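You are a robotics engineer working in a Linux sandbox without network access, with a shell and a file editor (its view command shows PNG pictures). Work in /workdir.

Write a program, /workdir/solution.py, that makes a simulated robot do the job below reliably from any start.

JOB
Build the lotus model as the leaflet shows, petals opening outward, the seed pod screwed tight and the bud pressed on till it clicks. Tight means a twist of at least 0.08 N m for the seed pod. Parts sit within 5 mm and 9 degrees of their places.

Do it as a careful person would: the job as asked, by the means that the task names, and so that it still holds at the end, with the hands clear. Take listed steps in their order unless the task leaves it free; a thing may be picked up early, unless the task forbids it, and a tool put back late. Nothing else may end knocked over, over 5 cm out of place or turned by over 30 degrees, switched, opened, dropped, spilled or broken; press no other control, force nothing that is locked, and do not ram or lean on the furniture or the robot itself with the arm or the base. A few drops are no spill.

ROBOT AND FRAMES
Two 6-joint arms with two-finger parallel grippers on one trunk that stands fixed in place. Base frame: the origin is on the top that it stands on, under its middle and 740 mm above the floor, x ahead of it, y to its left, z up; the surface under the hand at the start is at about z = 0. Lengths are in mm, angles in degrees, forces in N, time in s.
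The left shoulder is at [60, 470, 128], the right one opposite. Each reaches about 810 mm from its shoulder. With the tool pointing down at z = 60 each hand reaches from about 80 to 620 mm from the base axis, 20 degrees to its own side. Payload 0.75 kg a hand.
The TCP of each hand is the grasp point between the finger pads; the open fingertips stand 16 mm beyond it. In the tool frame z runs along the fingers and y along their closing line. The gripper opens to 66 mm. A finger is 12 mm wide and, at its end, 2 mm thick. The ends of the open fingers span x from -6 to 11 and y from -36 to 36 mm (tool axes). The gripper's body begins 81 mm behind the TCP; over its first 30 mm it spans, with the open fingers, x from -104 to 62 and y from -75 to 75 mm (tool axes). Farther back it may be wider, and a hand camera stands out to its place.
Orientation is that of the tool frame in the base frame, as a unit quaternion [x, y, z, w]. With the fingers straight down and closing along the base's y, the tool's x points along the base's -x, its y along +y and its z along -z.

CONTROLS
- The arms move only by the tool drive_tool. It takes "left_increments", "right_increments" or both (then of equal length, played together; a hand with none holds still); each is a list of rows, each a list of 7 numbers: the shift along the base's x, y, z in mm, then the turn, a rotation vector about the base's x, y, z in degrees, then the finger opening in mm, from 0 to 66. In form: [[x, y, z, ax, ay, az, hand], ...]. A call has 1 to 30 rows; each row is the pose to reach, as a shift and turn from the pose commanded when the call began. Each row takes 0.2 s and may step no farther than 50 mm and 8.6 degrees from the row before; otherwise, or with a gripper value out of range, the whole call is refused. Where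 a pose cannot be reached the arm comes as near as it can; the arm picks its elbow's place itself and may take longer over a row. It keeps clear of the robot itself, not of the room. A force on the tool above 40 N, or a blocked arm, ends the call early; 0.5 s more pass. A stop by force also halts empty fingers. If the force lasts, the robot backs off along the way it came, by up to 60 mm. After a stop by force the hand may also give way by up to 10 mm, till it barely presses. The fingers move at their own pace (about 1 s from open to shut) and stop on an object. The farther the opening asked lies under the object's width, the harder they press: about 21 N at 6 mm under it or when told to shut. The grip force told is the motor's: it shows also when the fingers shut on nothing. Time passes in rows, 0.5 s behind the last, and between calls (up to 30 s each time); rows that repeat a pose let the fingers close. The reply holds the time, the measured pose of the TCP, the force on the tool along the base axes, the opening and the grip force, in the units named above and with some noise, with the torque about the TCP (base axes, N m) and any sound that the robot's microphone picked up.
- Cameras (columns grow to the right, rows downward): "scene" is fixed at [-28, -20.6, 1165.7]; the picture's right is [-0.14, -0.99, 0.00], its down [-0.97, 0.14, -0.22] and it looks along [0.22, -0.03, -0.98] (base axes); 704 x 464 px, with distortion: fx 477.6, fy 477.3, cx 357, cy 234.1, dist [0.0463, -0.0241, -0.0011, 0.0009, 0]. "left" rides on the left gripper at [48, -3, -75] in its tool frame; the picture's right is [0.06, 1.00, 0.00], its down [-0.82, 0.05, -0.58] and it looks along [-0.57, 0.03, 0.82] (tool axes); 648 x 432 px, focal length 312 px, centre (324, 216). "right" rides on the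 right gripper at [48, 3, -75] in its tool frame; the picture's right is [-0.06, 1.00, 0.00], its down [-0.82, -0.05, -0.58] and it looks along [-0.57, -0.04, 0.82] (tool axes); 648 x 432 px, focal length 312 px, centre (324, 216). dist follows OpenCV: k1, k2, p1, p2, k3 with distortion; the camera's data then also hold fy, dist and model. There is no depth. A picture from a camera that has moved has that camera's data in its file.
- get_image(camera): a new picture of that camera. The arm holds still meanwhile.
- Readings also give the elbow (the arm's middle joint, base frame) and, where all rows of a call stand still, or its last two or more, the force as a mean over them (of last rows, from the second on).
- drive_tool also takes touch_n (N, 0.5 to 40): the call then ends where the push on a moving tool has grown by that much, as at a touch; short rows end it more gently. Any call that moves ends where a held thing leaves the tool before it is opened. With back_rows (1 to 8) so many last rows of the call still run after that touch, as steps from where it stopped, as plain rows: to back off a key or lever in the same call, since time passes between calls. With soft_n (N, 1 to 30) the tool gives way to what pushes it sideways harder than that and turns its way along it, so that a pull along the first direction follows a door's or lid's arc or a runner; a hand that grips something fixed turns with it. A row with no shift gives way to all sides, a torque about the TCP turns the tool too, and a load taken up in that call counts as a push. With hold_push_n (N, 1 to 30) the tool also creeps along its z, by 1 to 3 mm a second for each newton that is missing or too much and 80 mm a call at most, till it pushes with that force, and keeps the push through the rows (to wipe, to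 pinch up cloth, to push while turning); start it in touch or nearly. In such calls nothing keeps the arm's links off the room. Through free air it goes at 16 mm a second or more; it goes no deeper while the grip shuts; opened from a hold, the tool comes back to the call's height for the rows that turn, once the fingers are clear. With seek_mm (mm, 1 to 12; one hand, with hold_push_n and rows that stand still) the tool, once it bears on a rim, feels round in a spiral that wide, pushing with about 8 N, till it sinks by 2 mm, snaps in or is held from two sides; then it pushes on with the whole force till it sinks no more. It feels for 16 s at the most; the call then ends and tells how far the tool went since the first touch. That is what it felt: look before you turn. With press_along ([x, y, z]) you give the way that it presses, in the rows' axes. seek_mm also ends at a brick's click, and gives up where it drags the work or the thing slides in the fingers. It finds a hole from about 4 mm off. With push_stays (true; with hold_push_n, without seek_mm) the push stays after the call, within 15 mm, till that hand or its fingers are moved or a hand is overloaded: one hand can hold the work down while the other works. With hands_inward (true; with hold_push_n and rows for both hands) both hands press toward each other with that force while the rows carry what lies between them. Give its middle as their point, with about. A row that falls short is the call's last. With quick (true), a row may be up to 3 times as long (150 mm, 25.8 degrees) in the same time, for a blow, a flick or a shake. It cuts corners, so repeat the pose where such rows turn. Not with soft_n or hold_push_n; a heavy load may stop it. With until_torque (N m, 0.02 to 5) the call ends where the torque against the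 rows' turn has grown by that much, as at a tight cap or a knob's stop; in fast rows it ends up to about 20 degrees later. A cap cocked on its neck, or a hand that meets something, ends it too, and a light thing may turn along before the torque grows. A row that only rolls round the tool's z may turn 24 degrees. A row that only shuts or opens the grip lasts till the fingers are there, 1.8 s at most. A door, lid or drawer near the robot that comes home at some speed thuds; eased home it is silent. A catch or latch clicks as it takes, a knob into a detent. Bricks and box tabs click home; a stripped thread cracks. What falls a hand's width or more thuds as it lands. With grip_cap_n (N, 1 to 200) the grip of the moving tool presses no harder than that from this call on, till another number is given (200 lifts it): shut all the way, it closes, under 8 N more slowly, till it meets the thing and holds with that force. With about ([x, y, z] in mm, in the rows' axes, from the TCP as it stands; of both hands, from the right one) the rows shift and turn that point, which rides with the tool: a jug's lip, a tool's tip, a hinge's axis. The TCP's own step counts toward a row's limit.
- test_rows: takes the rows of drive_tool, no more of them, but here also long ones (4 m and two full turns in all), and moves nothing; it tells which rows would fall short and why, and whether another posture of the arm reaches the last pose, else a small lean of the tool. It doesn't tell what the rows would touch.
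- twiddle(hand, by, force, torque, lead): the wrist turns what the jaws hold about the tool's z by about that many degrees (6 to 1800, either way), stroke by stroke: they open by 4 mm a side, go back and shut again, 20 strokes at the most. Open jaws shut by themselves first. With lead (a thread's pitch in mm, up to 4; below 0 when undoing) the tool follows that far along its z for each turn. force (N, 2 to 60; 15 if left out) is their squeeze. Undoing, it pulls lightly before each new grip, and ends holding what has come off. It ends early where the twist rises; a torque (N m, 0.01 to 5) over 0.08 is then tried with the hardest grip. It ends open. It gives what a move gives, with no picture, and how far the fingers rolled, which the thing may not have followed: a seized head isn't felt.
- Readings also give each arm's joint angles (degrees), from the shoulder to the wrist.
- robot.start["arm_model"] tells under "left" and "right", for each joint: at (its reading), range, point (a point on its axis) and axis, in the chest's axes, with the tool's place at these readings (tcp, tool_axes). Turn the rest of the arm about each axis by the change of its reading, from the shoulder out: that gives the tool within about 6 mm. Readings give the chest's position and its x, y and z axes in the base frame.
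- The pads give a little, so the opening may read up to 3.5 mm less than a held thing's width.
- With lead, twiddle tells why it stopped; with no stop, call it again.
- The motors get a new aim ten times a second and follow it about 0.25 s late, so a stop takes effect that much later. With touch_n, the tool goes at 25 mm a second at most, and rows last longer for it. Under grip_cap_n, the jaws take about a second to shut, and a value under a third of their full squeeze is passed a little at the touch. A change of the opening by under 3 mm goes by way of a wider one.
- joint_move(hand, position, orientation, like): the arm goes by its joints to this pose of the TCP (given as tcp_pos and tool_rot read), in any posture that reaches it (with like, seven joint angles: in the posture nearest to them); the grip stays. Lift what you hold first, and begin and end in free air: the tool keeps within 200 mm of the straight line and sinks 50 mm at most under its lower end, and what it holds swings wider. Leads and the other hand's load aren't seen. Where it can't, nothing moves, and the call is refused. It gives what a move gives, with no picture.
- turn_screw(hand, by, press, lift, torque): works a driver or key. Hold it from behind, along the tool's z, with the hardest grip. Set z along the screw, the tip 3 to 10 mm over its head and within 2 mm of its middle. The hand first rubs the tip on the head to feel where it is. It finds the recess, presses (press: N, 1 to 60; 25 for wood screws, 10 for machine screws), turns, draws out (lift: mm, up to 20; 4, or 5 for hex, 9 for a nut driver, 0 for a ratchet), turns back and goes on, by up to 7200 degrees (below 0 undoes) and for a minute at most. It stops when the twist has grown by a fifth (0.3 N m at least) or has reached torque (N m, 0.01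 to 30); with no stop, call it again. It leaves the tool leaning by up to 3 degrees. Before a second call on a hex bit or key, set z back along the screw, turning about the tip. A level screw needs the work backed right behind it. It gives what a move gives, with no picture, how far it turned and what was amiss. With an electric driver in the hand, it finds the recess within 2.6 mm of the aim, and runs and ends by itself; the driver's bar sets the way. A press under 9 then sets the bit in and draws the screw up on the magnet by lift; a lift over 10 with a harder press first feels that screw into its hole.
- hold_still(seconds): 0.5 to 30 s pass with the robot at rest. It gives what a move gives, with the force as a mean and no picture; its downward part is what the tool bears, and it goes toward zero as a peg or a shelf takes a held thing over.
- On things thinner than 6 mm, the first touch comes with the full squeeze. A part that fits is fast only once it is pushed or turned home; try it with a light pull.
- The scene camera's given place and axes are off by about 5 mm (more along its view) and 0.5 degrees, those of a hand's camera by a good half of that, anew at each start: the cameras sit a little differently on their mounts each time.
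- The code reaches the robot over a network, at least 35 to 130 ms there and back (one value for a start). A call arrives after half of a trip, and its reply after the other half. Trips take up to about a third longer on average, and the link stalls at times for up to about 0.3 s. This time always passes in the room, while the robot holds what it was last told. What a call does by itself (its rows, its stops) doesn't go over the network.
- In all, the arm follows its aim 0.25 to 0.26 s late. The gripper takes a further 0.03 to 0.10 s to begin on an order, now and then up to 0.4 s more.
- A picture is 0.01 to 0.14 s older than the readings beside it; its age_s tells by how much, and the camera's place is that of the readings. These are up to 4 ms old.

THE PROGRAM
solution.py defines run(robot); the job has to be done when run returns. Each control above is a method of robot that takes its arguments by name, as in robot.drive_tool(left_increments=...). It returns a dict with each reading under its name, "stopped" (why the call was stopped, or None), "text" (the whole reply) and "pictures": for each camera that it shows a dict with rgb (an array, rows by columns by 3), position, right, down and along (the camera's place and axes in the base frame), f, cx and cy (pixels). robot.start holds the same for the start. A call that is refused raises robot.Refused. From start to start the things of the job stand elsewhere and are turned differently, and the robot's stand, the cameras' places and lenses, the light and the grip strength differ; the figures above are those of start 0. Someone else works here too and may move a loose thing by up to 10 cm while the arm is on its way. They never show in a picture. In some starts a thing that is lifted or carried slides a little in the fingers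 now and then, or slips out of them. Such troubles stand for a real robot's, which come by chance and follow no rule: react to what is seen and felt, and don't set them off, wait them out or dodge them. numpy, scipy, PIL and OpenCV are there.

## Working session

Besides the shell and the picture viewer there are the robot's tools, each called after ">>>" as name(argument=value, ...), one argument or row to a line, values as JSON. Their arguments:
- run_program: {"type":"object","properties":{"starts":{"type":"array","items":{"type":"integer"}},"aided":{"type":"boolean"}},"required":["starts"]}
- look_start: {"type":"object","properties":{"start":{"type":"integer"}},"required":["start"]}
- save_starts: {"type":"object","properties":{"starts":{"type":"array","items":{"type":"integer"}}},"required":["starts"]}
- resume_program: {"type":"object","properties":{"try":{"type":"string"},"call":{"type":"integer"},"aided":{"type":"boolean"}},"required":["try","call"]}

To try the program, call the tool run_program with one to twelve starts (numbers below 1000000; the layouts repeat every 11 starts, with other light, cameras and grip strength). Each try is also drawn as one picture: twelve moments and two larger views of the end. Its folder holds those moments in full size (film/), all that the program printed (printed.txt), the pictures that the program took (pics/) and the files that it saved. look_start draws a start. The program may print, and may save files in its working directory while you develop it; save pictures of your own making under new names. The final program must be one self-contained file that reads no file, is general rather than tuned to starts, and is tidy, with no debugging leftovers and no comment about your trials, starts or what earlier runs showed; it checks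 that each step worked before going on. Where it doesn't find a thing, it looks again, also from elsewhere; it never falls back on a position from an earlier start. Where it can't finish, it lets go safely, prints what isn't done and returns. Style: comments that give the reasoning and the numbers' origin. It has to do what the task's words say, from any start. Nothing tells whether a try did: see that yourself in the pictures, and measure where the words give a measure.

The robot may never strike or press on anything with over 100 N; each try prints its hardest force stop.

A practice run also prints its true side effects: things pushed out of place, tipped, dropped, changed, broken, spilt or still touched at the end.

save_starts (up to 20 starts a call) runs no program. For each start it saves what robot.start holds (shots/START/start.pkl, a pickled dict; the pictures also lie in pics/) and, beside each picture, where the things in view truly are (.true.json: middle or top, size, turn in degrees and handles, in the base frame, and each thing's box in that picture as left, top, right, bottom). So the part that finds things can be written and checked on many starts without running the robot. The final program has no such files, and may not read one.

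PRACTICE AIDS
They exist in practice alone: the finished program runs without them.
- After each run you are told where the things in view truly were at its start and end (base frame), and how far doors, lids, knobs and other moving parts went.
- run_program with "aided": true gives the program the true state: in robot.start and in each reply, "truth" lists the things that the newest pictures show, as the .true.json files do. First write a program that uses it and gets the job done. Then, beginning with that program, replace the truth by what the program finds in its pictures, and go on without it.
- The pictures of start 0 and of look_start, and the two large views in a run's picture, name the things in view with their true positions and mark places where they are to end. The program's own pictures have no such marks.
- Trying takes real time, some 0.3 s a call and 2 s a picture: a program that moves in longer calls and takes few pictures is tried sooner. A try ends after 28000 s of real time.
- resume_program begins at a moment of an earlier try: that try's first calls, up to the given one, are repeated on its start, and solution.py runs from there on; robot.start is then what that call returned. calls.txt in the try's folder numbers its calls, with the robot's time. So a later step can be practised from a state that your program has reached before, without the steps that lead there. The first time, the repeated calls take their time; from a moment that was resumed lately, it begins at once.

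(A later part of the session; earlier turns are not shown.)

```bash
cd /workdir; cat src/50_seeing.py src/55_finding.py
```

```text
# ---------------------------------------------------------------- colours and edges

def table_colour(views):
    """The table's colour to this camera.  It is the commonest greyish one, and serves as its white."""
    pixels = np.concatenate([view.rgb[5:130:5, ::5].reshape(-1, 3) for view in views]).astype(float)
    red, green, blue = np.log(pixels + 5).T
    greyish = (abs(red - green + 0.06) < 0.17) & (abs(blue - green) < 0.2) & (abs(pixels.max(1) - 142) < 98)
    return np.median(pixels[greyish], axis=0)


def view_white(view):
    """The table's colour in this picture: the exposure changes from one picture to the next."""
    if view.white is None:
        red, green, blue = np.log(view.rgb[::6, ::6].reshape(-1, 3) / view.arm.white + 0.05).T
        table = (abs(red - green) < 0.05) & (abs(blue - green) < 0.05) & (green > -0.7)
        level = np.percentile(green[table], 60) if table.sum() > 200 else 0.05
        view.white = (view.arm.white * (math.exp(level) - 0.05)).astype(np.float32)
    return view.white


def colours(view, rgb, names):
    """How much these pixels look like each named colour, from 0 to 1.

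    The measures are logarithms of ratios to the table's colour, which shade changes little.  Each ramp
    runs between what the table or the wood shows and what the parts show.
    """
    red, green, blue = np.moveaxis(np.log(rgb / view_white(view) + np.float32(0.05)), -1, 0)
    warm, cold = red - green, blue - green
    rules = {
        "petal": lambda: ramp(warm + cold + 0.3 * np.minimum(red, blue), 0.08, 0.17) * ramp(cold, -0.2, -0.1),
        "cream": lambda: ramp(blue, -0.1, 0.15) * ramp(warm, -0.03, 0.04),
        "pale": lambda: ramp(warm, 0, 0.06) * ramp(cold, -0.36, -0.26) * ramp(green, -1.7, -1.3),
        "green": lambda: ramp(warm + cold, -0.25, -0.5) * ramp(warm, 0.02, -0.1) * ramp(cold, -0.05, -0.2),
        "yellow": lambda: ramp(warm + cold, -0.2, -0.4) * ramp(warm, -0.1, -0.02) * ramp(cold, -0.35, -0.6),
        "blue": lambda: ramp(cold - warm, 0.08, 0.25),
        "wood": lambda: ramp(warm - cold, 0.15, 0.3) * ramp(abs(warm + cold + 0.1), 0.45, 0.25),
        "dark": lambda: ramp(green, -0.6, -0.8) * ramp(abs(warm - cold), 0.25, 0.15) * ramp(warm + cold, -0.4, -0.2)}
    return [rules[name]() for name in names]


PAINT = {"base": ["blue"], "leaf": ["green"], "stem": ["green"], "stalk": ["green"], "ring": ["yellow"],
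         "pod": ["yellow"], "bud": ["petal", "green", "yellow"], "large": ["petal"], "small": ["petal"],
         "left tray": ["wood"], "right tray": ["wood"], "leaflet": ["cream", "petal"]}


class Thing:
    """A part or a fixture.  Its pose is given in the frame of its holder: an arm, another part or none."""

    def __init__(self, kind, where, holder=None):
        self.kind, self.shape, self.pose, self.holder = kind, SHAPES[kind], where, holder
        self.support, self.seen = 0.0, 0       # how well the latest pictures bore it out, and how much they showed
        self.grasp = None                      # how a hand holds it
        self.seat = None                       # where it belongs on its carrier, once it is mounted
        self.flaw = None                       # what is amiss with it there

    @property
    def middle(self):
        return apply(self.place(), self.shape.centre)

    def place(self, view=None):
        """Its pose in the base frame, now or when the picture was taken."""
        return self.pose if self.holder is None else self.holder.place(view) @ self.pose

    def carriers(self):
        """Itself and whatever it moves with."""
        if isinstance(self.holder, Thing):
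            return [self] + self.holder.carriers()
        return [self, self.holder] if self.holder else [self]

    def pass_to(self, holder):
        where = self.place()
        self.pose, self.holder, self.seat = where if holder is None else inverse(holder.place()) @ where, holder, None

    def pivot(self):
        """The point about which it is apt to turn, in its holder's frame: the fingertips, its seat or its middle."""
        if isinstance(self.holder, Arm):
            return FINGERTIPS
        return apply(self.pose, self.shape.centre) if self.seat is None else self.seat[:3, 3] + Z * 8


def blockers(view, things):
    """Shapes, with their poses, that may hide something in this picture."""
    hands = [(fingers(round(opening)), view.tools[arm]) for arm, (_, opening) in view.hands.items()]
    return hands + [(thing.shape, thing.place(view)) for thing in things]


def unhidden(eye, points, shapes):
    shown = np.ones(len(points), bool)
    rays = unit(points - eye)
    for shape, where in shapes:
        middle = apply(where, shape.centre) - eye
        near = shown & (middle @ middle - np.maximum(rays @ middle, 0) ** 2 < shape.radius ** 2)
        if near.any():
            back = inverse(where)
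            shown[near] = ~shape.hides(apply(back, eye), apply(back, points[near]))
    return shown


class Edges:
    """The likeliest edges in a picture near a thing's outline, three for each point of it."""

    def __init__(self, view, thing, where, shapes, reach):
        kind, shape = thing.kind, thing.shape
        scale = view.f / norm(apply(where, shape.centre) - view.eye)
        points, across, sort = shape.outline(apply(inverse(where), view.eye), max(3.0 / scale, shape.radius / 28))
        points, across = apply(where, points), across @ where[:3, :3].T
        kept = view.frames(points)
        nearer = points + 2 * unit(view.eye - points)
        margin = across * 2 / scale                # an edge right beside a blocker can't be told from the blocker's
        kept[kept] = unhidden(view.eye, np.vstack([(nearer + margin)[kept], (nearer - margin)[kept]]), shapes).reshape(2, -1).all(0)
        self.points, self.across, self.sort = points[kept], across[kept], sort[kept]
        self.count = int(kept.sum())
        if not self.count:
            return
        pixels = view.project(self.points)
        along = unit(view.project(self.points + 0.1 * np.cross(self.across, unit(self.points - view.eye))) - pixels)
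        normal = along[:, ::-1] * [1, -1]
        self.scale = ((view.project(self.points + 0.1 * self.across) - pixels) * normal).sum(1) / 0.1
        normal *= np.sign(self.scale)[:, None]
        self.scale = np.abs(self.scale)
        self.reach = max(2.0, reach * float(np.median(self.scale)))
        step = max(0.5, self.reach / 12)
        steps = np.arange(-round(self.reach / step) - 6, round(self.reach / step) + 7) * step
        line = pixels[:, None] + steps[:, None] * normal[:, None]
        rgb = sum(view.sample(line + k * along[:, None]).astype(np.float32) for k in (-1, 0, 1)) / 3
        own = np.minimum(np.sum(colours(view, rgb, PAINT[kind]), axis=0), 1)
        if kind in BLADES:                  # a petal fades to cream toward its tab
            pale = apply(inverse(where), self.points)[:, 2] < 26
            own[pale] = np.maximum(own[pale], colours(view, rgb[pale], ["cream"])[0])
            if thing.holder:                # its shaded side is greyish: too common a colour to search by, but fit to follow
                own = np.maximum(own, 0.7 * colours(view, rgb, ["pale"])[0])
        rgb /= view_white(view)
        shades = np.dstack([rgb.mean(2), rgb[..., 0] - rgb[..., 1], rgb[..., 2] - rgb[..., 1]])
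        slope = (2 * (shades[:, 6:-4] - shades[:, 4:-6]) + 1.5 * (shades[:, 7:-3] - shades[:, 3:-7])) / (10 * step)
        steep = np.linalg.norm(slope, axis=2)
        before, here, after = steep[:, :-2], steep[:, 1:-1], steep[:, 2:]
        inside, outside = (own[:, :-12] + own[:, 2:-10]) / 2, (own[:, 10:-2] + own[:, 12:]) / 2
        # Off a contour the part's colour ends; into a hole it gets darker.
        fitting = np.choose(self.sort[:, None], [(0.1 + 0.9 * inside) * (1 - (0.8 if reach > 2 else 0.5) * outside), 0.1 + 0.4 * inside,
                                                 np.where(slope[:, 1:-1, 0] < 0, 1.0, 0.25)])
        weight = ((here > before) & (here >= after)) * fitting * here ** 2 / (here ** 2 + (0.02 / step) ** 2)
        offset = steps[6:-6] + step * 0.5 * (before - after) / np.minimum(before - 2 * here + after, -1e-6)
        best = np.argsort(-weight, axis=1)[:, :3]
        self.weights, self.offsets = np.take_along_axis(weight, best, 1), np.take_along_axis(offset, best, 1)

    def nearest(self, moved, spread):
        """For an outline that has moved so far (px): where each point's edge lies, and how sure that is."""
        chance = self.weights * np.exp(-0.5 * ((self.offsets - moved[:, None]) / spread) ** 2)
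        total = chance.sum(1)
        return (chance * self.offsets).sum(1) / (total + 1e-9), total / (total + 0.1)

    def borne_out(self, moved):
        """For each point of the contour and the holes, how well an edge meets it, from 0 to 1."""
        spread = np.maximum(0.45 + 0.1 * self.scale[:, None], 0.22 * self.reach)
        met = np.minimum(self.weights / 0.35, 1) * np.exp(-0.5 * ((self.offsets - moved[:, None]) / spread) ** 2)
        return met.max(1)[self.sort != 1]


COARSE, FINE = (9, 6, 4, 2.5, 1.5, 1), (2.5, 1.5, 1, 0.6)      # mm searched to each side, round by round


def fit(spreads, views, others, rounds=FINE, riders=(), loose=()):
    """Moves things till their outlines, and those of the `riders` on them, lie on the edges in the pictures.

    `spreads` gives, per thing, how far its pose may be off, or off its seat: x, y, z in mm, and turns in degrees
    about its pivot.  Each camera may be a little off too, those in `loose` by more.  Sets each thing's `support`,
    the share of its contour that the pictures bear out, and `seen`, the count of contour points in view.
    """
    things = list(spreads)
    drawn, size = things + [rider for rider in riders if rider not in things], 6 * len(things)
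    firsts = [thing.pose if thing.seat is None else thing.seat for thing in things]
    pivots = [thing.pivot() for thing in things]
    prior = 1 / np.concatenate([spreads[thing] for thing in things]
                               + [[2.0 if view in loose else 0.25] * 3 for view in views]) ** 2
    so_far = np.concatenate([twist_between(pose(pivot), thing.pose @ inverse(first) @ pose(pivot))
                             for thing, first, pivot in zip(things, firsts, pivots)] + [view.shift for view in views])
    for reach in rounds:
        found, shifts = [], so_far[size:].reshape(-1, 3)
        for k, view in enumerate(views):
            for thing in drawn:
                stands = view.arm not in thing.carriers()           # else it keeps its place before this camera
                shapes = blockers(view, [other for other in dict.fromkeys([*others, *drawn]) if other is not thing])
                edges = Edges(view, thing, shifted(thing.place(view), stands * shifts[k]), shapes, reach)
                if not edges.count:
                    continue
                effect = np.zeros((edges.count, len(prior)))
                effect[:, size + 3 * k:size + 3 * k + 3] = stands * edges.across
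                for i, mover in enumerate(things):
                    if mover in thing.carriers():
                        frame = mover.holder.place(view) if mover.holder else np.eye(4)
                        axes, lever = frame[:3, :3], edges.points - apply(frame, pivots[i] + so_far[6 * i:6 * i + 3])
                        effect[:, 6 * i:6 * i + 6] = np.c_[edges.across @ axes, np.cross(lever, edges.across) @ axes * RAD]
                found.append((thing, edges, effect * edges.scale[:, None]))
        step = np.zeros(len(prior))
        for narrowing in (0.6, 0.45, 0.35, 0.28):
            normal, target = np.diag(prior), -prior * so_far
            for _, edges, effect in found:
                spread = edges.reach * narrowing
                offset, sure = edges.nearest(effect @ step, spread)
                weighted = effect.T * sure / (0.5 + spread ** 2) / max(1, reach)       # far edges err together
                normal, target = normal + weighted @ effect, target + weighted @ offset
            step = np.linalg.solve(normal, target)
        so_far = so_far + step
        for i, thing in enumerate(things):
            thing.pose = turned_about(firsts[i], pivots[i], so_far[6 * i:6 * i + 6])
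    for view, shift in zip(views, so_far[size:].reshape(-1, 3)):
        view.shift = shift * (view in loose)
    for thing in drawn:
        borne = np.concatenate([edges.borne_out(effect @ step) for owner, edges, effect in found if owner is thing] + [[]])
        thing.seen, thing.support = len(borne), float(borne.sum() / max(len(borne), 40))
    DEBUG_FIT(things, views, normal, shifts)


def joint_support(things):
    """The share of all their contours that the latest fit bore out."""
    return sum(thing.support * max(thing.seen, 40) for thing in things) / max(sum(thing.seen for thing in things), 40)


def best_views(views, thing, others, count):
    """The pictures that show the most of a thing."""
    def worth(view):
        points = apply(thing.place(view), thing.shape.probes)
        points = points[view.frames(points)]
        if len(points) < 3:
            return 0
        points += (view.eye - points) * 0.01
        return unhidden(view.eye, points, blockers(view, [other for other in others if other is not thing])).sum() ** 2 / norm(points.mean(0) - view.eye) ** 1.5
    worths = np.array([worth(view) for view in views])
    return [views[k] for k in np.argsort(-worths)[:count] if worths[k] > 0.12 * worths.max()]


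# ---------------------------------------------------------------- finding things

CELL = 4.0
VOTERS = ("petal", "green", "yellow", "blue", "wood")
# Tilts about its own y in which a part comes to rest: standing, lying or upside down.
RESTS = {"base": (0,), "leaf": (0, 48, 159), "stem": (0, 72, 146), "stalk": (0, 90), "ring": (0, 30, 60, 180),
         "pod": (0, 73, 180), "bud": (0, 65, 90), "large": (42, 22, 60, 0), "small": (67, 48, 86, 0),
         "left tray": (0,), "right tray": (0,)}
YAWS = {"base": range(0, 360, 10), "left tray": (0,), "right tray": (0,)}


class Votes:
    """For each cell of a box, the share of the pictures that show each colour in its direction."""

    def __init__(self, views, low, high, known):
        self.low = np.array(low, float)
        size = np.ceil((high - self.low) / CELL).astype(int) + 1
        sums = np.zeros((size[2], size[1], size[0], len(VOTERS) + 1), np.float32)
        for view in views:
            *shares, dark = colours(view, cv2.pyrDown(view.rgb), VOTERS + ("dark",))
            clear = (1 - dark) * self.uncovered(view, known)
            layers = np.dstack([share * clear for share in shares] + [clear]).astype(np.float32)
            lens = np.array([[view.f / 2, 0, view.centre[0] / 2], [0, view.f / 2, view.centre[1] / 2], [0, 0, 1]])
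            lens = lens @ view.camera[:3, :3].T
            for k in range(size[2]):
                flat_map = lens @ np.c_[X * CELL, Y * CELL, self.low + Z * k * CELL - view.eye]
                ahead = np.add.outer(flat_map[2, 1] * np.arange(size[1]), flat_map[2, 0] * np.arange(size[0])) + flat_map[2, 2]
                near = ((ahead > 40) * (250 / np.maximum(ahead, 200)) ** 2).astype(np.float32)      # near pictures count more
                sums[k] += near[..., None] * cv2.warpPerspective(layers, flat_map, (size[0], size[1]),
                                                                 flags=cv2.INTER_LINEAR | cv2.WARP_INVERSE_MAP)
        self.shares = (sums[..., :-1] / (sums[..., -1:] + 0.3)).transpose(3, 2, 1, 0)

    @staticmethod
    def uncovered(view, known):
        """Where the picture, at half its size, shows neither the fingers nor a part already found."""
        mask = np.ones(((view.rgb.shape[0] + 1) // 2, (view.rgb.shape[1] + 1) // 2), np.uint8)
        for shape, where in blockers(view, [thing for thing in known if "tray" not in thing.kind]):
            corners = apply(where, shape.corners)
            corners = corners[((corners - view.eye) @ view.camera[:3, 2]).min(1) > 5]
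            for quad in np.clip(view.project(corners) / 2, -9999, 9999).round().astype(np.int32):
                cv2.fillConvexPoly(mask, quad, 0)
        return cv2.erode(mask, np.ones((3, 3), np.uint8))

    def of(self, kind):
        return np.minimum(sum(self.shares[VOTERS.index(name)] for name in PAINT[kind]), 1)

    def cells(self, points):
        return tuple(np.clip(np.rint((points[..., k] - self.low[k]) / CELL).astype(int), 0, self.shares.shape[k + 1] - 1)
                     for k in range(3))

    def erase(self, thing):
        """Takes back the votes that a part accounts for: its own cells and the blur above and below them."""
        mask = np.zeros(self.shares.shape[1:], bool)
        mask[self.cells(apply(thing.pose, thing.shape.skin(3)[0]))] = True
        mask = ndimage.maximum_filter(mask, (3, 3, 11))
        for name in PAINT[thing.kind]:
            self.shares[VOTERS.index(name)][mask] = 0


@functools.lru_cache(None)
def stencils(kind, tilt):
    """For a part resting at this tilt, at each yaw: its pose, points on it and points round it, about its middle."""
    shape, rot = SHAPES[kind], spin(Y * tilt)
    points, normals = shape.skin(max(3.0, shape.radius / 12))
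    on = (points - shape.centre) @ rot.T
    lift = -on[:, 2].min() * Z
    ways = np.array([flat(angle) for angle in range(0, 360, 12)])
    around = on[(on @ ways.T).argmax(0)] + 9 * ways
    on = on[(normals @ rot[2] > -0.2) & (~shape.hides(rot[2] * 900, points + 2 * rot[2]) | (kind == "stalk"))]
    on = on[np.linspace(0, len(on) - 1, 60).astype(int)]
    yaws = YAWS.get(kind, (0,) if tilt in (0, 180) and kind not in BLADES else range(0, 360, 15))
    turns = [spin(Z * yaw) for yaw in yaws]
    return (np.array([pose(lift - turn @ rot @ shape.centre, turn @ rot) for turn in turns]),
            np.array([on @ turn.T + lift for turn in turns]), np.array([around @ turn.T + lift for turn in turns]))


def guesses(votes, kind, spot):
    """For each way to rest, the poses near a spot in which the part best fills its colour's votes, with scores."""
    share, wide, chosen = votes.of(kind), min(SHAPES[kind].radius / 2.5, 28), []
    for tilt in RESTS[kind]:
        frames, on, around = stencils(kind, tilt)
        places = np.tile(np.r_[spot[:2], 4], (len(frames), 1))
        for step in (wide, wide, wide / 2.2, wide / 5):
            tried = places[:, None] + [(x * step, y * step, z) for x in (-1, 0, 1) for y in (-1, 0, 1) for z in (-4, 4)]
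            tried[..., 2] = np.clip(tried[..., 2], 0, 26)
            values = (share[votes.cells(tried[:, :, None] + on[:, None])].mean(2)
                      - 0.7 * share[votes.cells(tried[:, :, None] + around[:, None])].mean(2))
            places, scores = tried[np.arange(len(frames)), values.argmax(1)], values.max(1)
        opposite = np.where(frames[:, :2, 1] @ frames[scores.argmax(), :2, 1] < -0.5, scores, -1)
        for k in {scores.argmax(), opposite.argmax() if opposite.max() > 0 else scores.argmax()}:
            chosen.append((scores[k] + 0.04 * (tilt == RESTS[kind][0]), kind, shifted(frames[k], places[k])))
    return sorted(chosen, key=lambda guess: -guess[0])[:6]


def credit(thing):
    """How far to believe a fitted pose: its support, less for sinking into the table."""
    return thing.support - 0.03 * max(0, -3 - apply(thing.pose, thing.shape.corners)[..., 2].min())


def contest(options, views, known):
    """Fits rival poses round by round, each time dropping the worse ones; returns the winner."""
    widest = (20, 14) if "tray" in options[0].kind else ()
    for rounds, count, kept in ((widest + COARSE[:2], 3, 7), (COARSE[2:4], 4, 3), (FINE, 7, 1)):
        shown = best_views(views, options[0], known, count)
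        for thing in options:
            level = thing.kind == "base" or "tray" in thing.kind
            fit({thing: [15, 15, 3, 1, 1, 15] if level else [10, 10, 6, 12, 12, 20]}, shown, known, rounds)
        options = sorted(options, key=lambda thing: -credit(thing))[:kept]
        DEBUG_FIND('    options', *['%s %.2f' % (thing.kind, credit(thing)) for thing in options])
        options = [thing for thing in options if credit(thing) >= credit(options[0]) - 0.2]
    return options[0]


def identify(votes, kinds, spot, views, known):
    """The part that the pictures best bear out at a spot, or None."""
    options = sorted((guess for kind in kinds for guess in guesses(votes, kind, spot)), key=lambda guess: -guess[0])
    if options[0][0] < 0.25:
        return None
    best = contest([Thing(kind, where) for score, kind, where in options if score > 0.6 * options[0][0]], views, known)
    best = settle_doubts(best, views, known)
    return best if credit(best) > 0.42 else None


def settle_doubts(thing, views, known):
    """Tries the poses that only details tell from this one: the base's ends, the stem's slots, a petal's faces."""
    changes = {"base": [turned(Z, 180)], "stem": [turned(Z, 20), turned(Z, 40)],
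               "stalk": [pose(Z * -8), pose(Z * 8)]}.get(thing.kind, [])
    if "tray" in thing.kind and thing.support < 0.55:
        changes = [pose(flat(angle) * 24) for angle in range(0, 360, 60)]
    if thing.kind in BLADES:
        spine = BLADES[thing.kind].spine
        along, middle = unit(spine[-1] - spine[10]), spine[50] * 0.4 + (spine[0] + spine[-1]) * 0.3
        changes = [pose(middle) @ turned(along, 180) @ pose(-middle)]
        if thing.support < 0.75:
            changes += [pose(along * 10), pose(along * -10), pose(middle) @ turned(np.cross(along, Y), 180) @ pose(-middle)]
    return contest([thing] + [Thing(thing.kind, thing.pose @ change) for change in changes], views, known) if changes else thing


def search(wanted, views, known, low, high):
    """Looks within a box for the wanted kinds (a list, with repeats); returns the things found."""
    votes, wanted, found = Votes(views, low, high, known), list(wanted), []
    for colour in ("wood", "blue", "green", "yellow", "petal"):
        kinds = lambda: {kind for kind in wanted if PAINT[kind][0] == colour}
        if not kinds():
            continue
        blur = min(SHAPES[kind].radius if kind != "stalk" else 10 for kind in kinds()) / 3.5 / CELL
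        tall = 8 if colour != "green" else None
        strength = ndimage.gaussian_filter(votes.shares[VOTERS.index(colour)][..., :tall], (blur, blur, 1.5))
        heat = strength.max(2)
        peaks = np.argwhere((heat == ndimage.maximum_filter(heat, 2 * round(2 * blur) + 3)) & (heat > 0.25))
        for cell in sorted(peaks, key=lambda cell: -heat[tuple(cell)])[:len(wanted) + 8]:
            spot = votes.low + np.r_[cell, strength[tuple(cell)].argmax()] * CELL
            if kinds() and votes.shares[VOTERS.index(colour)][votes.cells(spot)] > 0.1:
                DEBUG_FIND('  spot', colour, spot, heat[tuple(cell)])
                thing = identify(votes, kinds(), spot, views, known + found)
                if thing and not any(other.kind == thing.kind and norm(other.middle - thing.middle) < 15 for other in known + found):
                    found.append(thing)
                    wanted.remove(thing.kind)
                    votes.erase(thing)
    return found


def find_leaflet(points, views):
    """Most of the raised features lie on the leaflet's print, which leans back by 30 degrees."""
    points = points[points[:, 2] > 35]
    best = np.zeros(0, bool)
    for yaw in np.arange(-30, 30, 0.5):
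        depth = points @ flat(yaw) - points[:, 2] * math.tan(30 * RAD)
        on = abs(depth - np.median(depth)) < 3
        if on.sum() > best.sum():
            best, turn, foot = on, yaw, np.median(depth)
    if best.sum() < 40:
        raise Failed("the leaflet was not found")
    side = np.percentile(points[best] @ flat(turn + 90), [1, 99]).mean()
    leaflet = Thing("leaflet", turned(Z, turn) @ pose((foot, side, 0)))
    fit({leaflet: [1, 15, 1, 0.2, 0.2, 0.5]}, best_views(views, leaflet, [], 8), [], (16, 12) + COARSE[:4])
    return leaflet
```

```bash
cd /workdir; cat src/60_room.py src/70_grasps.py
```

```text
# ---------------------------------------------------------------- keeping clear

def beads(start, end, radius, count):
    return [(*point, radius) for point in np.linspace(start, end, count)]


@functools.lru_cache(None)
def hand_balls(opening):
    """Balls (x, y, z, radius) in the tool frame that fill the fingers and the hand's body."""
    balls = []
    for z in (15, 12, 8, 3, -3, -11, -21, -34, -50, -66):
        low, high, pad, thick = finger_cut(z)
        radius = max(1.2, 0.55 * thick)
        for side in (-1, 1):
            y = side * (opening / 2 + pad + thick / 2)
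            balls += beads((low + 0.8 * radius, y, z), (high - 0.8 * radius, y, z), radius, 4 if z > 10 else 3)
    for x in (-17, 13):                                              # the rail that the fingers run on
        balls += beads((x, -60, -98), (x, 60, -98), 25, 5)
    for z in (-102, -132):                                           # the motor, on the side away from the camera
        balls += beads((-84, 0, z), (-40, 0, z), 35, 3)
    balls += [(50, 0, -80, 19), (42, 0, -104, 23)]                   # the camera
    balls += beads((0, 0, -135), (0, 0, -200), 41, 3)
    return np.array(balls, float)


def arm_balls(arm, joints):
    """Balls along the upper arm and forearm, for joint angles of shape (n, 6)."""
    _, axes, points = chain(arm.shoulder, joints + arm.offsets)
    shoulder, elbow, wrist = points[:, 1], points[:, 2], points[:, 4]
    ahead = np.cross(axes[:, 1], unit(elbow - shoulder))
    bend = elbow - CRANK * unit(ahead + unit(elbow - shoulder) * CRANK / UPPER)
    upper = np.linspace(shoulder, bend, 7, axis=1)[:, 2:]
    lower = np.linspace(elbow, wrist, 8, axis=1)
    return np.concatenate([upper, lower], 1), np.r_[[42] * 4, 48, 52, 45, 42, 42, 40, 40, 40, 42]


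@functools.lru_cache(None)
def part_balls(kind):
    points = SHAPES[kind].skin(6.0)[0]
    return np.c_[points[::max(1, len(points) // 90)], np.full(len(points), 1.5)[::max(1, len(points) // 90)]]


def posed(tools, balls):
    """The balls' centres for each of the poses."""
    return np.einsum("nij,mj->nmi", tools[:, :3, :3], balls[:, :3]) + tools[:, None, :3, 3]


def gaps_to(shape, where, centres, radii, care):
    """How far each ball stays from a shape, up to `care`."""
    local = apply(inverse(where), centres)
    gaps = np.linalg.norm(np.maximum(abs(local - shape.centre) - shape.half, 0), axis=-1) - radii
    near = gaps < care
    gaps[near] = shape.tree.query(local[near], distance_upper_bound=care + 55)[0] - np.broadcast_to(radii, near.shape)[near]
    return np.minimum(gaps, care)


CAMERA, GAZE = np.array([48.0, 0, -75]), spin(Y * -18) @ Z      # in the tool frame; the gaze passes the fingertips


def looking_at(spot, distance, pitches):
    """Tool poses all round a spot in which the camera sees it from that far."""
    return np.array([hand_pose(spot, yaw, pitch) @ pose(-CAMERA - GAZE * distance) for yaw in range(0, 360, 15) for pitch in pitches])


class Room:
    """Everything that the arms must keep clear of, and ways round it."""
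    CARE = 22.0                     # clearances beyond this are all the same
    GRAZE = 2.5                     # the fingertips may graze what a petal lies on: its rim is only 3 to 11 mm up

    def __init__(self, link):
        self.link, self.arms = link, link.arms
        self.things = [Thing("pole", pose())] + [Thing("foot", pose(arm.shoulder * [1, 1, 0] + 4.5 * X)) for arm in self.arms]
        self.table, self.right_wall, self.back_wall = 0.0, -640.0, 700.0
        self.chance = np.random.default_rng(0)
        self.mishaps = []           # tool poses in which a grasp has failed

    def the(self, kind):
        return next((thing for thing in self.things if thing.kind == kind), None)

    def model(self):
        """The base and all that is mounted on it."""
        return [thing for thing in self.things if self.the("base") in thing.carriers()]

    def gaps(self, centres, radii, skip=()):
        """The least clearance of each set of balls from the table, the walls and the things that no hand holds."""
        lifted = centres + np.outer(radii < 3, Z * self.GRAZE)
        gaps = np.min([lifted[..., 2] - self.table, centres[..., 1] - self.right_wall, self.back_wall - centres[..., 0]], axis=0)
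        least = np.minimum((gaps - radii).min(1), self.CARE)
        low, high = (centres - radii[:, None]).min(1), (centres + radii[:, None]).max(1)
        for thing in self.things:
            if thing not in skip and isinstance(thing.carriers()[-1], Thing):
                where, balls = thing.place(), lifted if "tray" in thing.kind else centres
                middle, half = apply(where, thing.shape.centre), abs(where[:3, :3]) @ thing.shape.half + self.CARE
                near = np.all((low < middle + half) & (high > middle - half), axis=1) & (least > -2)
                if near.any():
                    least[near] = np.minimum(least[near], gaps_to(thing.shape, where, balls[near], radii, self.CARE).min(1))
        return least

    def body(self, arm, joints, opening, load=None):
        """Centres and radii of the balls of the hand, its load (kind and pose in the tool frame) and the arm."""
        balls = hand_balls(round(opening))
        if load:
            held = part_balls(load[0])
            balls = np.vstack([np.c_[apply(load[1], held[:, :3]), held[:, 3]], balls])
        links, radii = arm_balls(arm, joints)
        return np.concatenate([posed(arm.tool_at(joints), balls), links], 1), np.r_[balls[:, 3], radii]

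    def held_by(self, arm):
        return next((thing for thing in self.things if thing.holder is arm), None)

    def load(self, arm):
        thing = self.held_by(arm)
        return (thing.kind, thing.pose) if thing else None

    def clearance(self, arm, joints, opening, load=None, skip=(), other=None):
        """The clearance at each of these joint angles; from the `other` arm too, as it now stands."""
        centres, radii = self.body(arm, np.reshape(joints, (-1, 6)), opening, load)
        least = self.gaps(centres, radii, skip)
        # The hand can fold back against its own upper arm, whose five balls come thirteenth from last.
        apart = np.linalg.norm(centres[:, -40:-13, None] - centres[:, None, -13:-8], axis=3) - radii[-40:-13, None] - radii[-13:-8]
        least = np.minimum(least, apart.min((1, 2)))
        if other:
            theirs, sizes = self.body(other, other.joints[None], other.opening, self.load(other))
            if np.linalg.norm(centres[:, ::4, None] - theirs[0, ::4], axis=3).min() < 220:
                least = np.minimum(least, [(cdist(own, theirs[0]) - radii[:, None] - sizes).min() for own in centres])
        return least

    def partner(self, arm):
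        return self.arms[1 - self.arms.index(arm)]

    def route(self, arm, goal):
        """Joint angles by way of which the arm gets to the goal with room to spare (a lazy roadmap)."""
        start = arm.joints
        if not within_range(goal, give=4):
            raise Failed("the %s arm can't reach that far" % arm.name)
        state = (max(arm.opening, arm.gap), self.load(arm), (), self.partner(arm))
        nodes = [start, goal]
        ends = self.clearance(arm, nodes, *state)
        for joints, way in itertools.product(nodes[:2], (Z * 45, Z * 110, Z * 190, Z * 70 - flat(start[0]) * 70, Z * 70 - flat(goal[0]) * 70)):
            nodes.append(arm.joints_for(shifted(arm.tool_at(joints), way)))
        nodes += [np.r_[a[0], lean, bend, b[3], 80, b[5]] for a in nodes[:2] for b in nodes[:2] for lean, bend in ((-15, 90), (-35, 120))]
        for spare in (16, 16, 10, 6):
            nodes[2:] = [node for node in nodes[2:] if within_range(node)]
            points = np.array(nodes)
            points = points[np.r_[True, True, self.clearance(arm, points[2:], *state) > spare]]
            costs = np.linalg.norm((points[:, None] - points) * [1, 1, 1, 0.5, 0.6, 0.4], axis=2) + 8
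            checked = set()
            for _ in range(60):
                lengths, before = dijkstra(costs, indices=1, return_predecessors=True)
                if not np.isfinite(lengths[0]):
                    break
                order = [0]
                while order[-1] != 1:
                    order.append(before[order[-1]])
                for i, j in zip(order, order[1:]):
                    if (i, j) not in checked:
                        along = np.linspace(points[i], points[j], 3 + int(costs[i, j] / 2))
                        tcps = arm.tool_at(np.vstack([along, start, goal]))[:, :3, 3]
                        # At its ends the way may be as tight as they are, and widens from there.
                        allowed = np.minimum(spare, (ends - 0.7 + 0.12 * cdist(tcps[:-2], tcps[-2:])).min(1))
                        if np.any(self.clearance(arm, along, *state) < allowed):
                            costs[i, j] = costs[j, i] = 0
                            break
                        checked.add((i, j))
                else:
                    return list(points[order[1:]])
            share = self.chance.random((25, 1))
            nodes += list(start * share + goal * (1 - share) + [0, -15, 0, 0, 0, 0] + self.chance.normal(size=(25, 6)) * [15, 18, 22, 30, 25, 40])
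        raise Failed("no free way for the %s arm" % arm.name)

    def travel(self, arm, goal, rest=0):
        """Goes to these joint angles, slowing at each corner."""
        corners, rows = [arm.joints] + self.route(arm, goal), []
        for start, end in zip(corners, corners[1:]):
            if abs(end - start).max() > 0.05:
                rows += arm.paced([end], start=start)
        aims = arm.aims_along(rows or [goal])
        self.link.drive({arm: aims + aims[-1:] * rest})

    def park(self, arm):
        home = arm.joints_for(mirrored(arm, *HOME))
        if abs(arm.joints - home)[:3].max() > 8:
            self.travel(arm, home)

    def postures(self, arm, tools, opening, load=None, skip=(), margin=1.5):
        """For each tool pose a cost for strain and tight room; it is infinite where the pose can't be."""
        joints = arm.joints_for(np.asarray(tools))
        costs = strain(joints)
        able = np.isfinite(costs)
        if able.any():
            room = self.clearance(arm, joints[able], opening, load, skip)
            costs[able] += np.where(room > margin, 4 * ramp(room, margin + 6, margin) ** 2, np.inf)
        return costs

    def way_out(self, arm, joints, opening, length, skip=(), margin=1.0):
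        """A clear straight move of the open hand away from these joint angles, back along the fingers or upward."""
        tool = arm.tool_at(joints)
        inward = unit((arm.shoulder - tool[:3, 3]) * [1, 1, 0])
        for way in (-tool[:3, 2], unit(Z - tool[:3, 2]), Z, unit(Z - tool[:3, 2] + 0.5 * inward), unit(inward * 0.5 - tool[:3, 2])):
            path = arm.line(joints, shifted(tool, way * length))
            if path and self.clearance(arm, path, opening, skip=skip).min() > margin:
                return path
        return None

    def lookout(self, arm, points, busy, face=None):
        """Joint angles from which this hand watches the other at work, or None.

        The other arm goes through the joint angles `busy`.  The best place shows the most of the points, crosswise
        to the working hand's own camera, and looks squarely on the `face` (a normal) of a flat part.
        """
        other, spot = self.partner(arm), points.mean(0)
        tools = np.concatenate([looking_at(spot, distance, (-5, 10, 25, 40, 55)) for distance in (175, 215, 270)])
        costs, joints, eyes = self.postures(arm, tools, 66, margin=14) / 3, arm.joints_for(tools), posed(tools, CAMERA[None])[:, 0]
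        theirs, sizes = self.body(other, np.array(busy), 44)
        sights, own = unit(spot - eyes), unit(spot - apply(other.tool_at(busy[0]), CAMERA))
        costs += np.linalg.norm(eyes - spot, axis=1) / 60 + 4 * (sights @ own) ** 2 + self.chance.random(len(costs))
        if face is not None:
            costs += 6 * ramp(abs(sights @ face), 0.8, 0.2)
        shapes, best = [(thing.shape, thing.place()) for thing in self.things if thing.holder is not other], (np.inf, None)
        for k in np.argsort(costs):
            if costs[k] >= best[0]:
                break
            centres, radii = self.body(arm, joints[k:k + 1], 66)
            if min((cdist(centres[0], each) - radii[:, None] - sizes).min() for each in theirs) > 22:
                aside = np.linalg.norm(np.cross(unit(points - eyes[k])[:, None], theirs[0] - eyes[k]), axis=2)
                shown = unhidden(eyes[k], points + 2 * unit(eyes[k] - points), shapes) & (aside > sizes).all(1)
                best = min(best, (costs[k] + 8 * (1 - shown.mean()), joints[k]), key=lambda option: option[0])
        return best[1]

    def viewpoints(self, arm, spot, distance, count):
        """Joint angles from which the hand's camera sees a spot from different sides, in the order of its roll."""
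        tools = looking_at(spot, distance, (-5, 10, 25))
        costs, chosen = self.postures(arm, tools, 66, margin=15), []
        ways = tools[:, :3, :3] @ GAZE
        while len(chosen) < count and np.isfinite(costs).any():
            apart = cdist(ways, ways[chosen]).min(1) if chosen else np.linalg.norm(ways[:, :2], axis=1)
            chosen.append(np.argmin(costs - 8 * apart))
            costs[chosen[-1]] = np.inf
        found = sorted(arm.joints_for(tools[chosen]), key=lambda joints: joints[5])
        return found[::-1] if arm.joints[5] > 0 else found


# ---------------------------------------------------------------- ways to hold a part

class Grasp:
    """The tool's pose in a part's frame, with the part's width there and the opening to come in with.

    `cost` rates the hold itself; `fitting` rates it for putting the part into the model, None if unfit.
    Grasps of one name differ only by the part's symmetry.
    """

    def __init__(self, name, point, along, closing, down, bite, width, spare, cost, fitting=None, middle=3.1):
        rot = np.c_[np.cross(closing, along), closing, along]
        down = down @ rot
        # The fingertips end at z = 16 and span x = -2 to 8.2; their leading corner passes the point by `bite`.
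        lead = np.clip(down[0] / 0.2, -1, 1)
        inward = np.array([-0.6 * lead, 0, -0.8])
        self.tool = pose(point, rot) @ pose(inward * bite / (inward @ down) - [middle + 5.1 * lead, 0, 16])
        self.name, self.point, self.cost, self.fitting = name, point, cost, fitting
        self.width, self.opening = width, min(66, round(width + 2 * spare))


# Where a turned part can be held: the height on it, its width there, the bite, and the least and the
# greatest lean of the tool from straight down the part's axis.  The first place serves for fitting it.
NECKS = {"leaf": [(54.5, 17.3, 5, 0, 45), (22, 7.8, 6, 90, 150)],
         "stem": [(102.5, 15.8, 6, 0, 45), (45, 12.4, 7, 75, 135)],
         "ring": [(19, 35.6, 12, 0, 30), (6, 24.4, 6, 60, 180)],
         "pod": [(26, 31.7, 8, 0, 135), (4, 19.3, 5, 90, 180)],
         "stalk": [(124, 9.8, 8, 0, 105), (70, 9.8, 6, 60, 120)],
         "bud": [(28.5, 33.2, 8, 0, 135), (4.5, 16.9, 5, 90, 180)]}
# Leans in which a part can be fitted, from, best, to.  A lean above zero lowers the camera, so that it sees
# under the part; the pod is turned about the tool's axis and so has to be held right on it.
FITTING_LEANS = {"leaf": (-30, 0, 45), "stem": (-30, 10, 45), "ring": (-15, 5, 30), "pod": (0, 0, 0),
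                 "stalk": (0, 25, 30), "bud": (0, 35, 75)}


def round_grasps(kind):
    low, best, high = FITTING_LEANS[kind]
    for k, (height, width, bite, least, most) in enumerate(NECKS[kind]):
        for lean, yaw in itertools.product(range(-165, 181, 15), range(0, 360, 15)):
            if least <= abs(lean) <= most:
                along = flat(yaw) * math.sin(lean * RAD) - Z * math.cos(lean * RAD)
                down = unit(along - Z) if abs(lean) <= 45 else along
                fitting = ((lean - best) / 30) ** 2 if k == 0 and low <= lean <= high else None
                yield Grasp("round %d %d %d" % (k, lean, yaw % 60 * (kind == "stem")), Z * height, along, flat(yaw + 90), down, bite,
                            width, 6.5, k + 0.3 * abs(math.sin(2 * lean * RAD)), fitting, 0 if (kind, lean) == ("pod", 0) else 3.1)


def blade_grasps(kind):
    """A lying petal is taken across its width or by its tab.  It is fitted held flat near its tip: only so do the
    fingers keep off its neighbours, and only so does the camera see the slot."""
    blade, leans = BLADES[kind], (-45, -30, -15, 0, 15, 30, 45)
    # A grip askew is still within the pads' friction, and lets the hand lean aside where room or reach is short.
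    for (share, skew), side in itertools.product(((0.45, 0), (0.55, 0), (0.65, 0), (0.55, 22), (0.55, -22)), (1, -1)):
        rim, normal = blade.cut(share, [1])
        middle, closing = rim[0] * [1, 0, 1] - normal * blade.THICK / 2, spin(normal * skew) @ Y
        for lean, face, bite in itertools.product(leans, (1, -1), (3.2, 4.8, 8.5)):
            along = -face * normal * math.cos(lean * RAD) - np.cross(closing, normal) * math.sin(lean * RAD)
            yield Grasp("across %.2f %d %d %d %d %.0f" % (share, skew, side, lean, face, bite), middle, along, side * closing,
                        -face * normal, bite, 2 * rim[0, 1] / math.cos(skew * RAD), 6,
                        (lean / 40) ** 2 + 10 / bite - 1 + 5 * abs(share - 0.55) + abs(skew) / 9)
    for lean, side, face, bite in itertools.product(range(-60, 61, 15), (1, -1), (1, -1), (2.5, 5)):
        along = face * X * math.cos(lean * RAD) + Z * math.sin(lean * RAD)
        yield Grasp("tab %d %d %d %.0f" % (side, lean, face, bite), Z * 10, along, side * Y, along, bite, blade.TAB_WIDE, 5.5,
                    1.5 + (lean / 60) ** 2 + 5 / bite - 1)
    for lean, yaw in itertools.product((-40, 0, 40), range(0, 360, 90)):
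        along = Z * math.cos(lean * RAD) + flat(yaw + 90) * math.sin(lean * RAD)
        yield Grasp("end %d %d" % (yaw, lean), Z * 6, along, flat(yaw), along, 4.5, blade.TAB_WIDE if yaw % 180 else blade.TAB_THICK, 6.5,
                    (lean / 50) ** 2 + 0.3 * bool(yaw % 180))
    face, normal = blade.cut(0.7, [0])
    for lean, side in itertools.product(range(-60, 61, 15), (1, -1)):
        along = Y * math.sin(lean * RAD) - np.cross(Y, normal) * math.cos(lean * RAD)
        yield Grasp("flat %d %d" % (side, lean), face[0] - normal * blade.THICK / 2, along, side * normal, along, 6, 3, 6.5,
                    0.5, (lean / 35) ** 2)


@functools.lru_cache(None)
def grasps(kind):
    """All the ways to hold a part in which the open hand stays off it."""
    found, clear = list(round_grasps(kind) if kind in NECKS else blade_grasps(kind)), {}
    for grasp in found:
        if grasp.name not in clear:
            balls = hand_balls(grasp.opening)
            clear[grasp.name] = gaps_to(SHAPES[kind], np.eye(4), apply(grasp.tool, balls[:, :3]), balls[:, 3], 5).min() > 0.8
    return [grasp for grasp in found if clear[grasp.name]]


def hands_clear(between, opening, other_opening, margin=4):
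    """Whether two open hands, the second at this pose in the first one's frame, stay apart."""
    if between[2, 2] > 0.3:                    # under about 70 degrees apart their bodies meet
        return False
    ours, theirs = hand_balls(opening), hand_balls(other_opening)
    return (cdist(ours[:, :3], apply(between, theirs[:, :3])) - ours[:, 3:] - theirs[:, 3]).min() > margin
```

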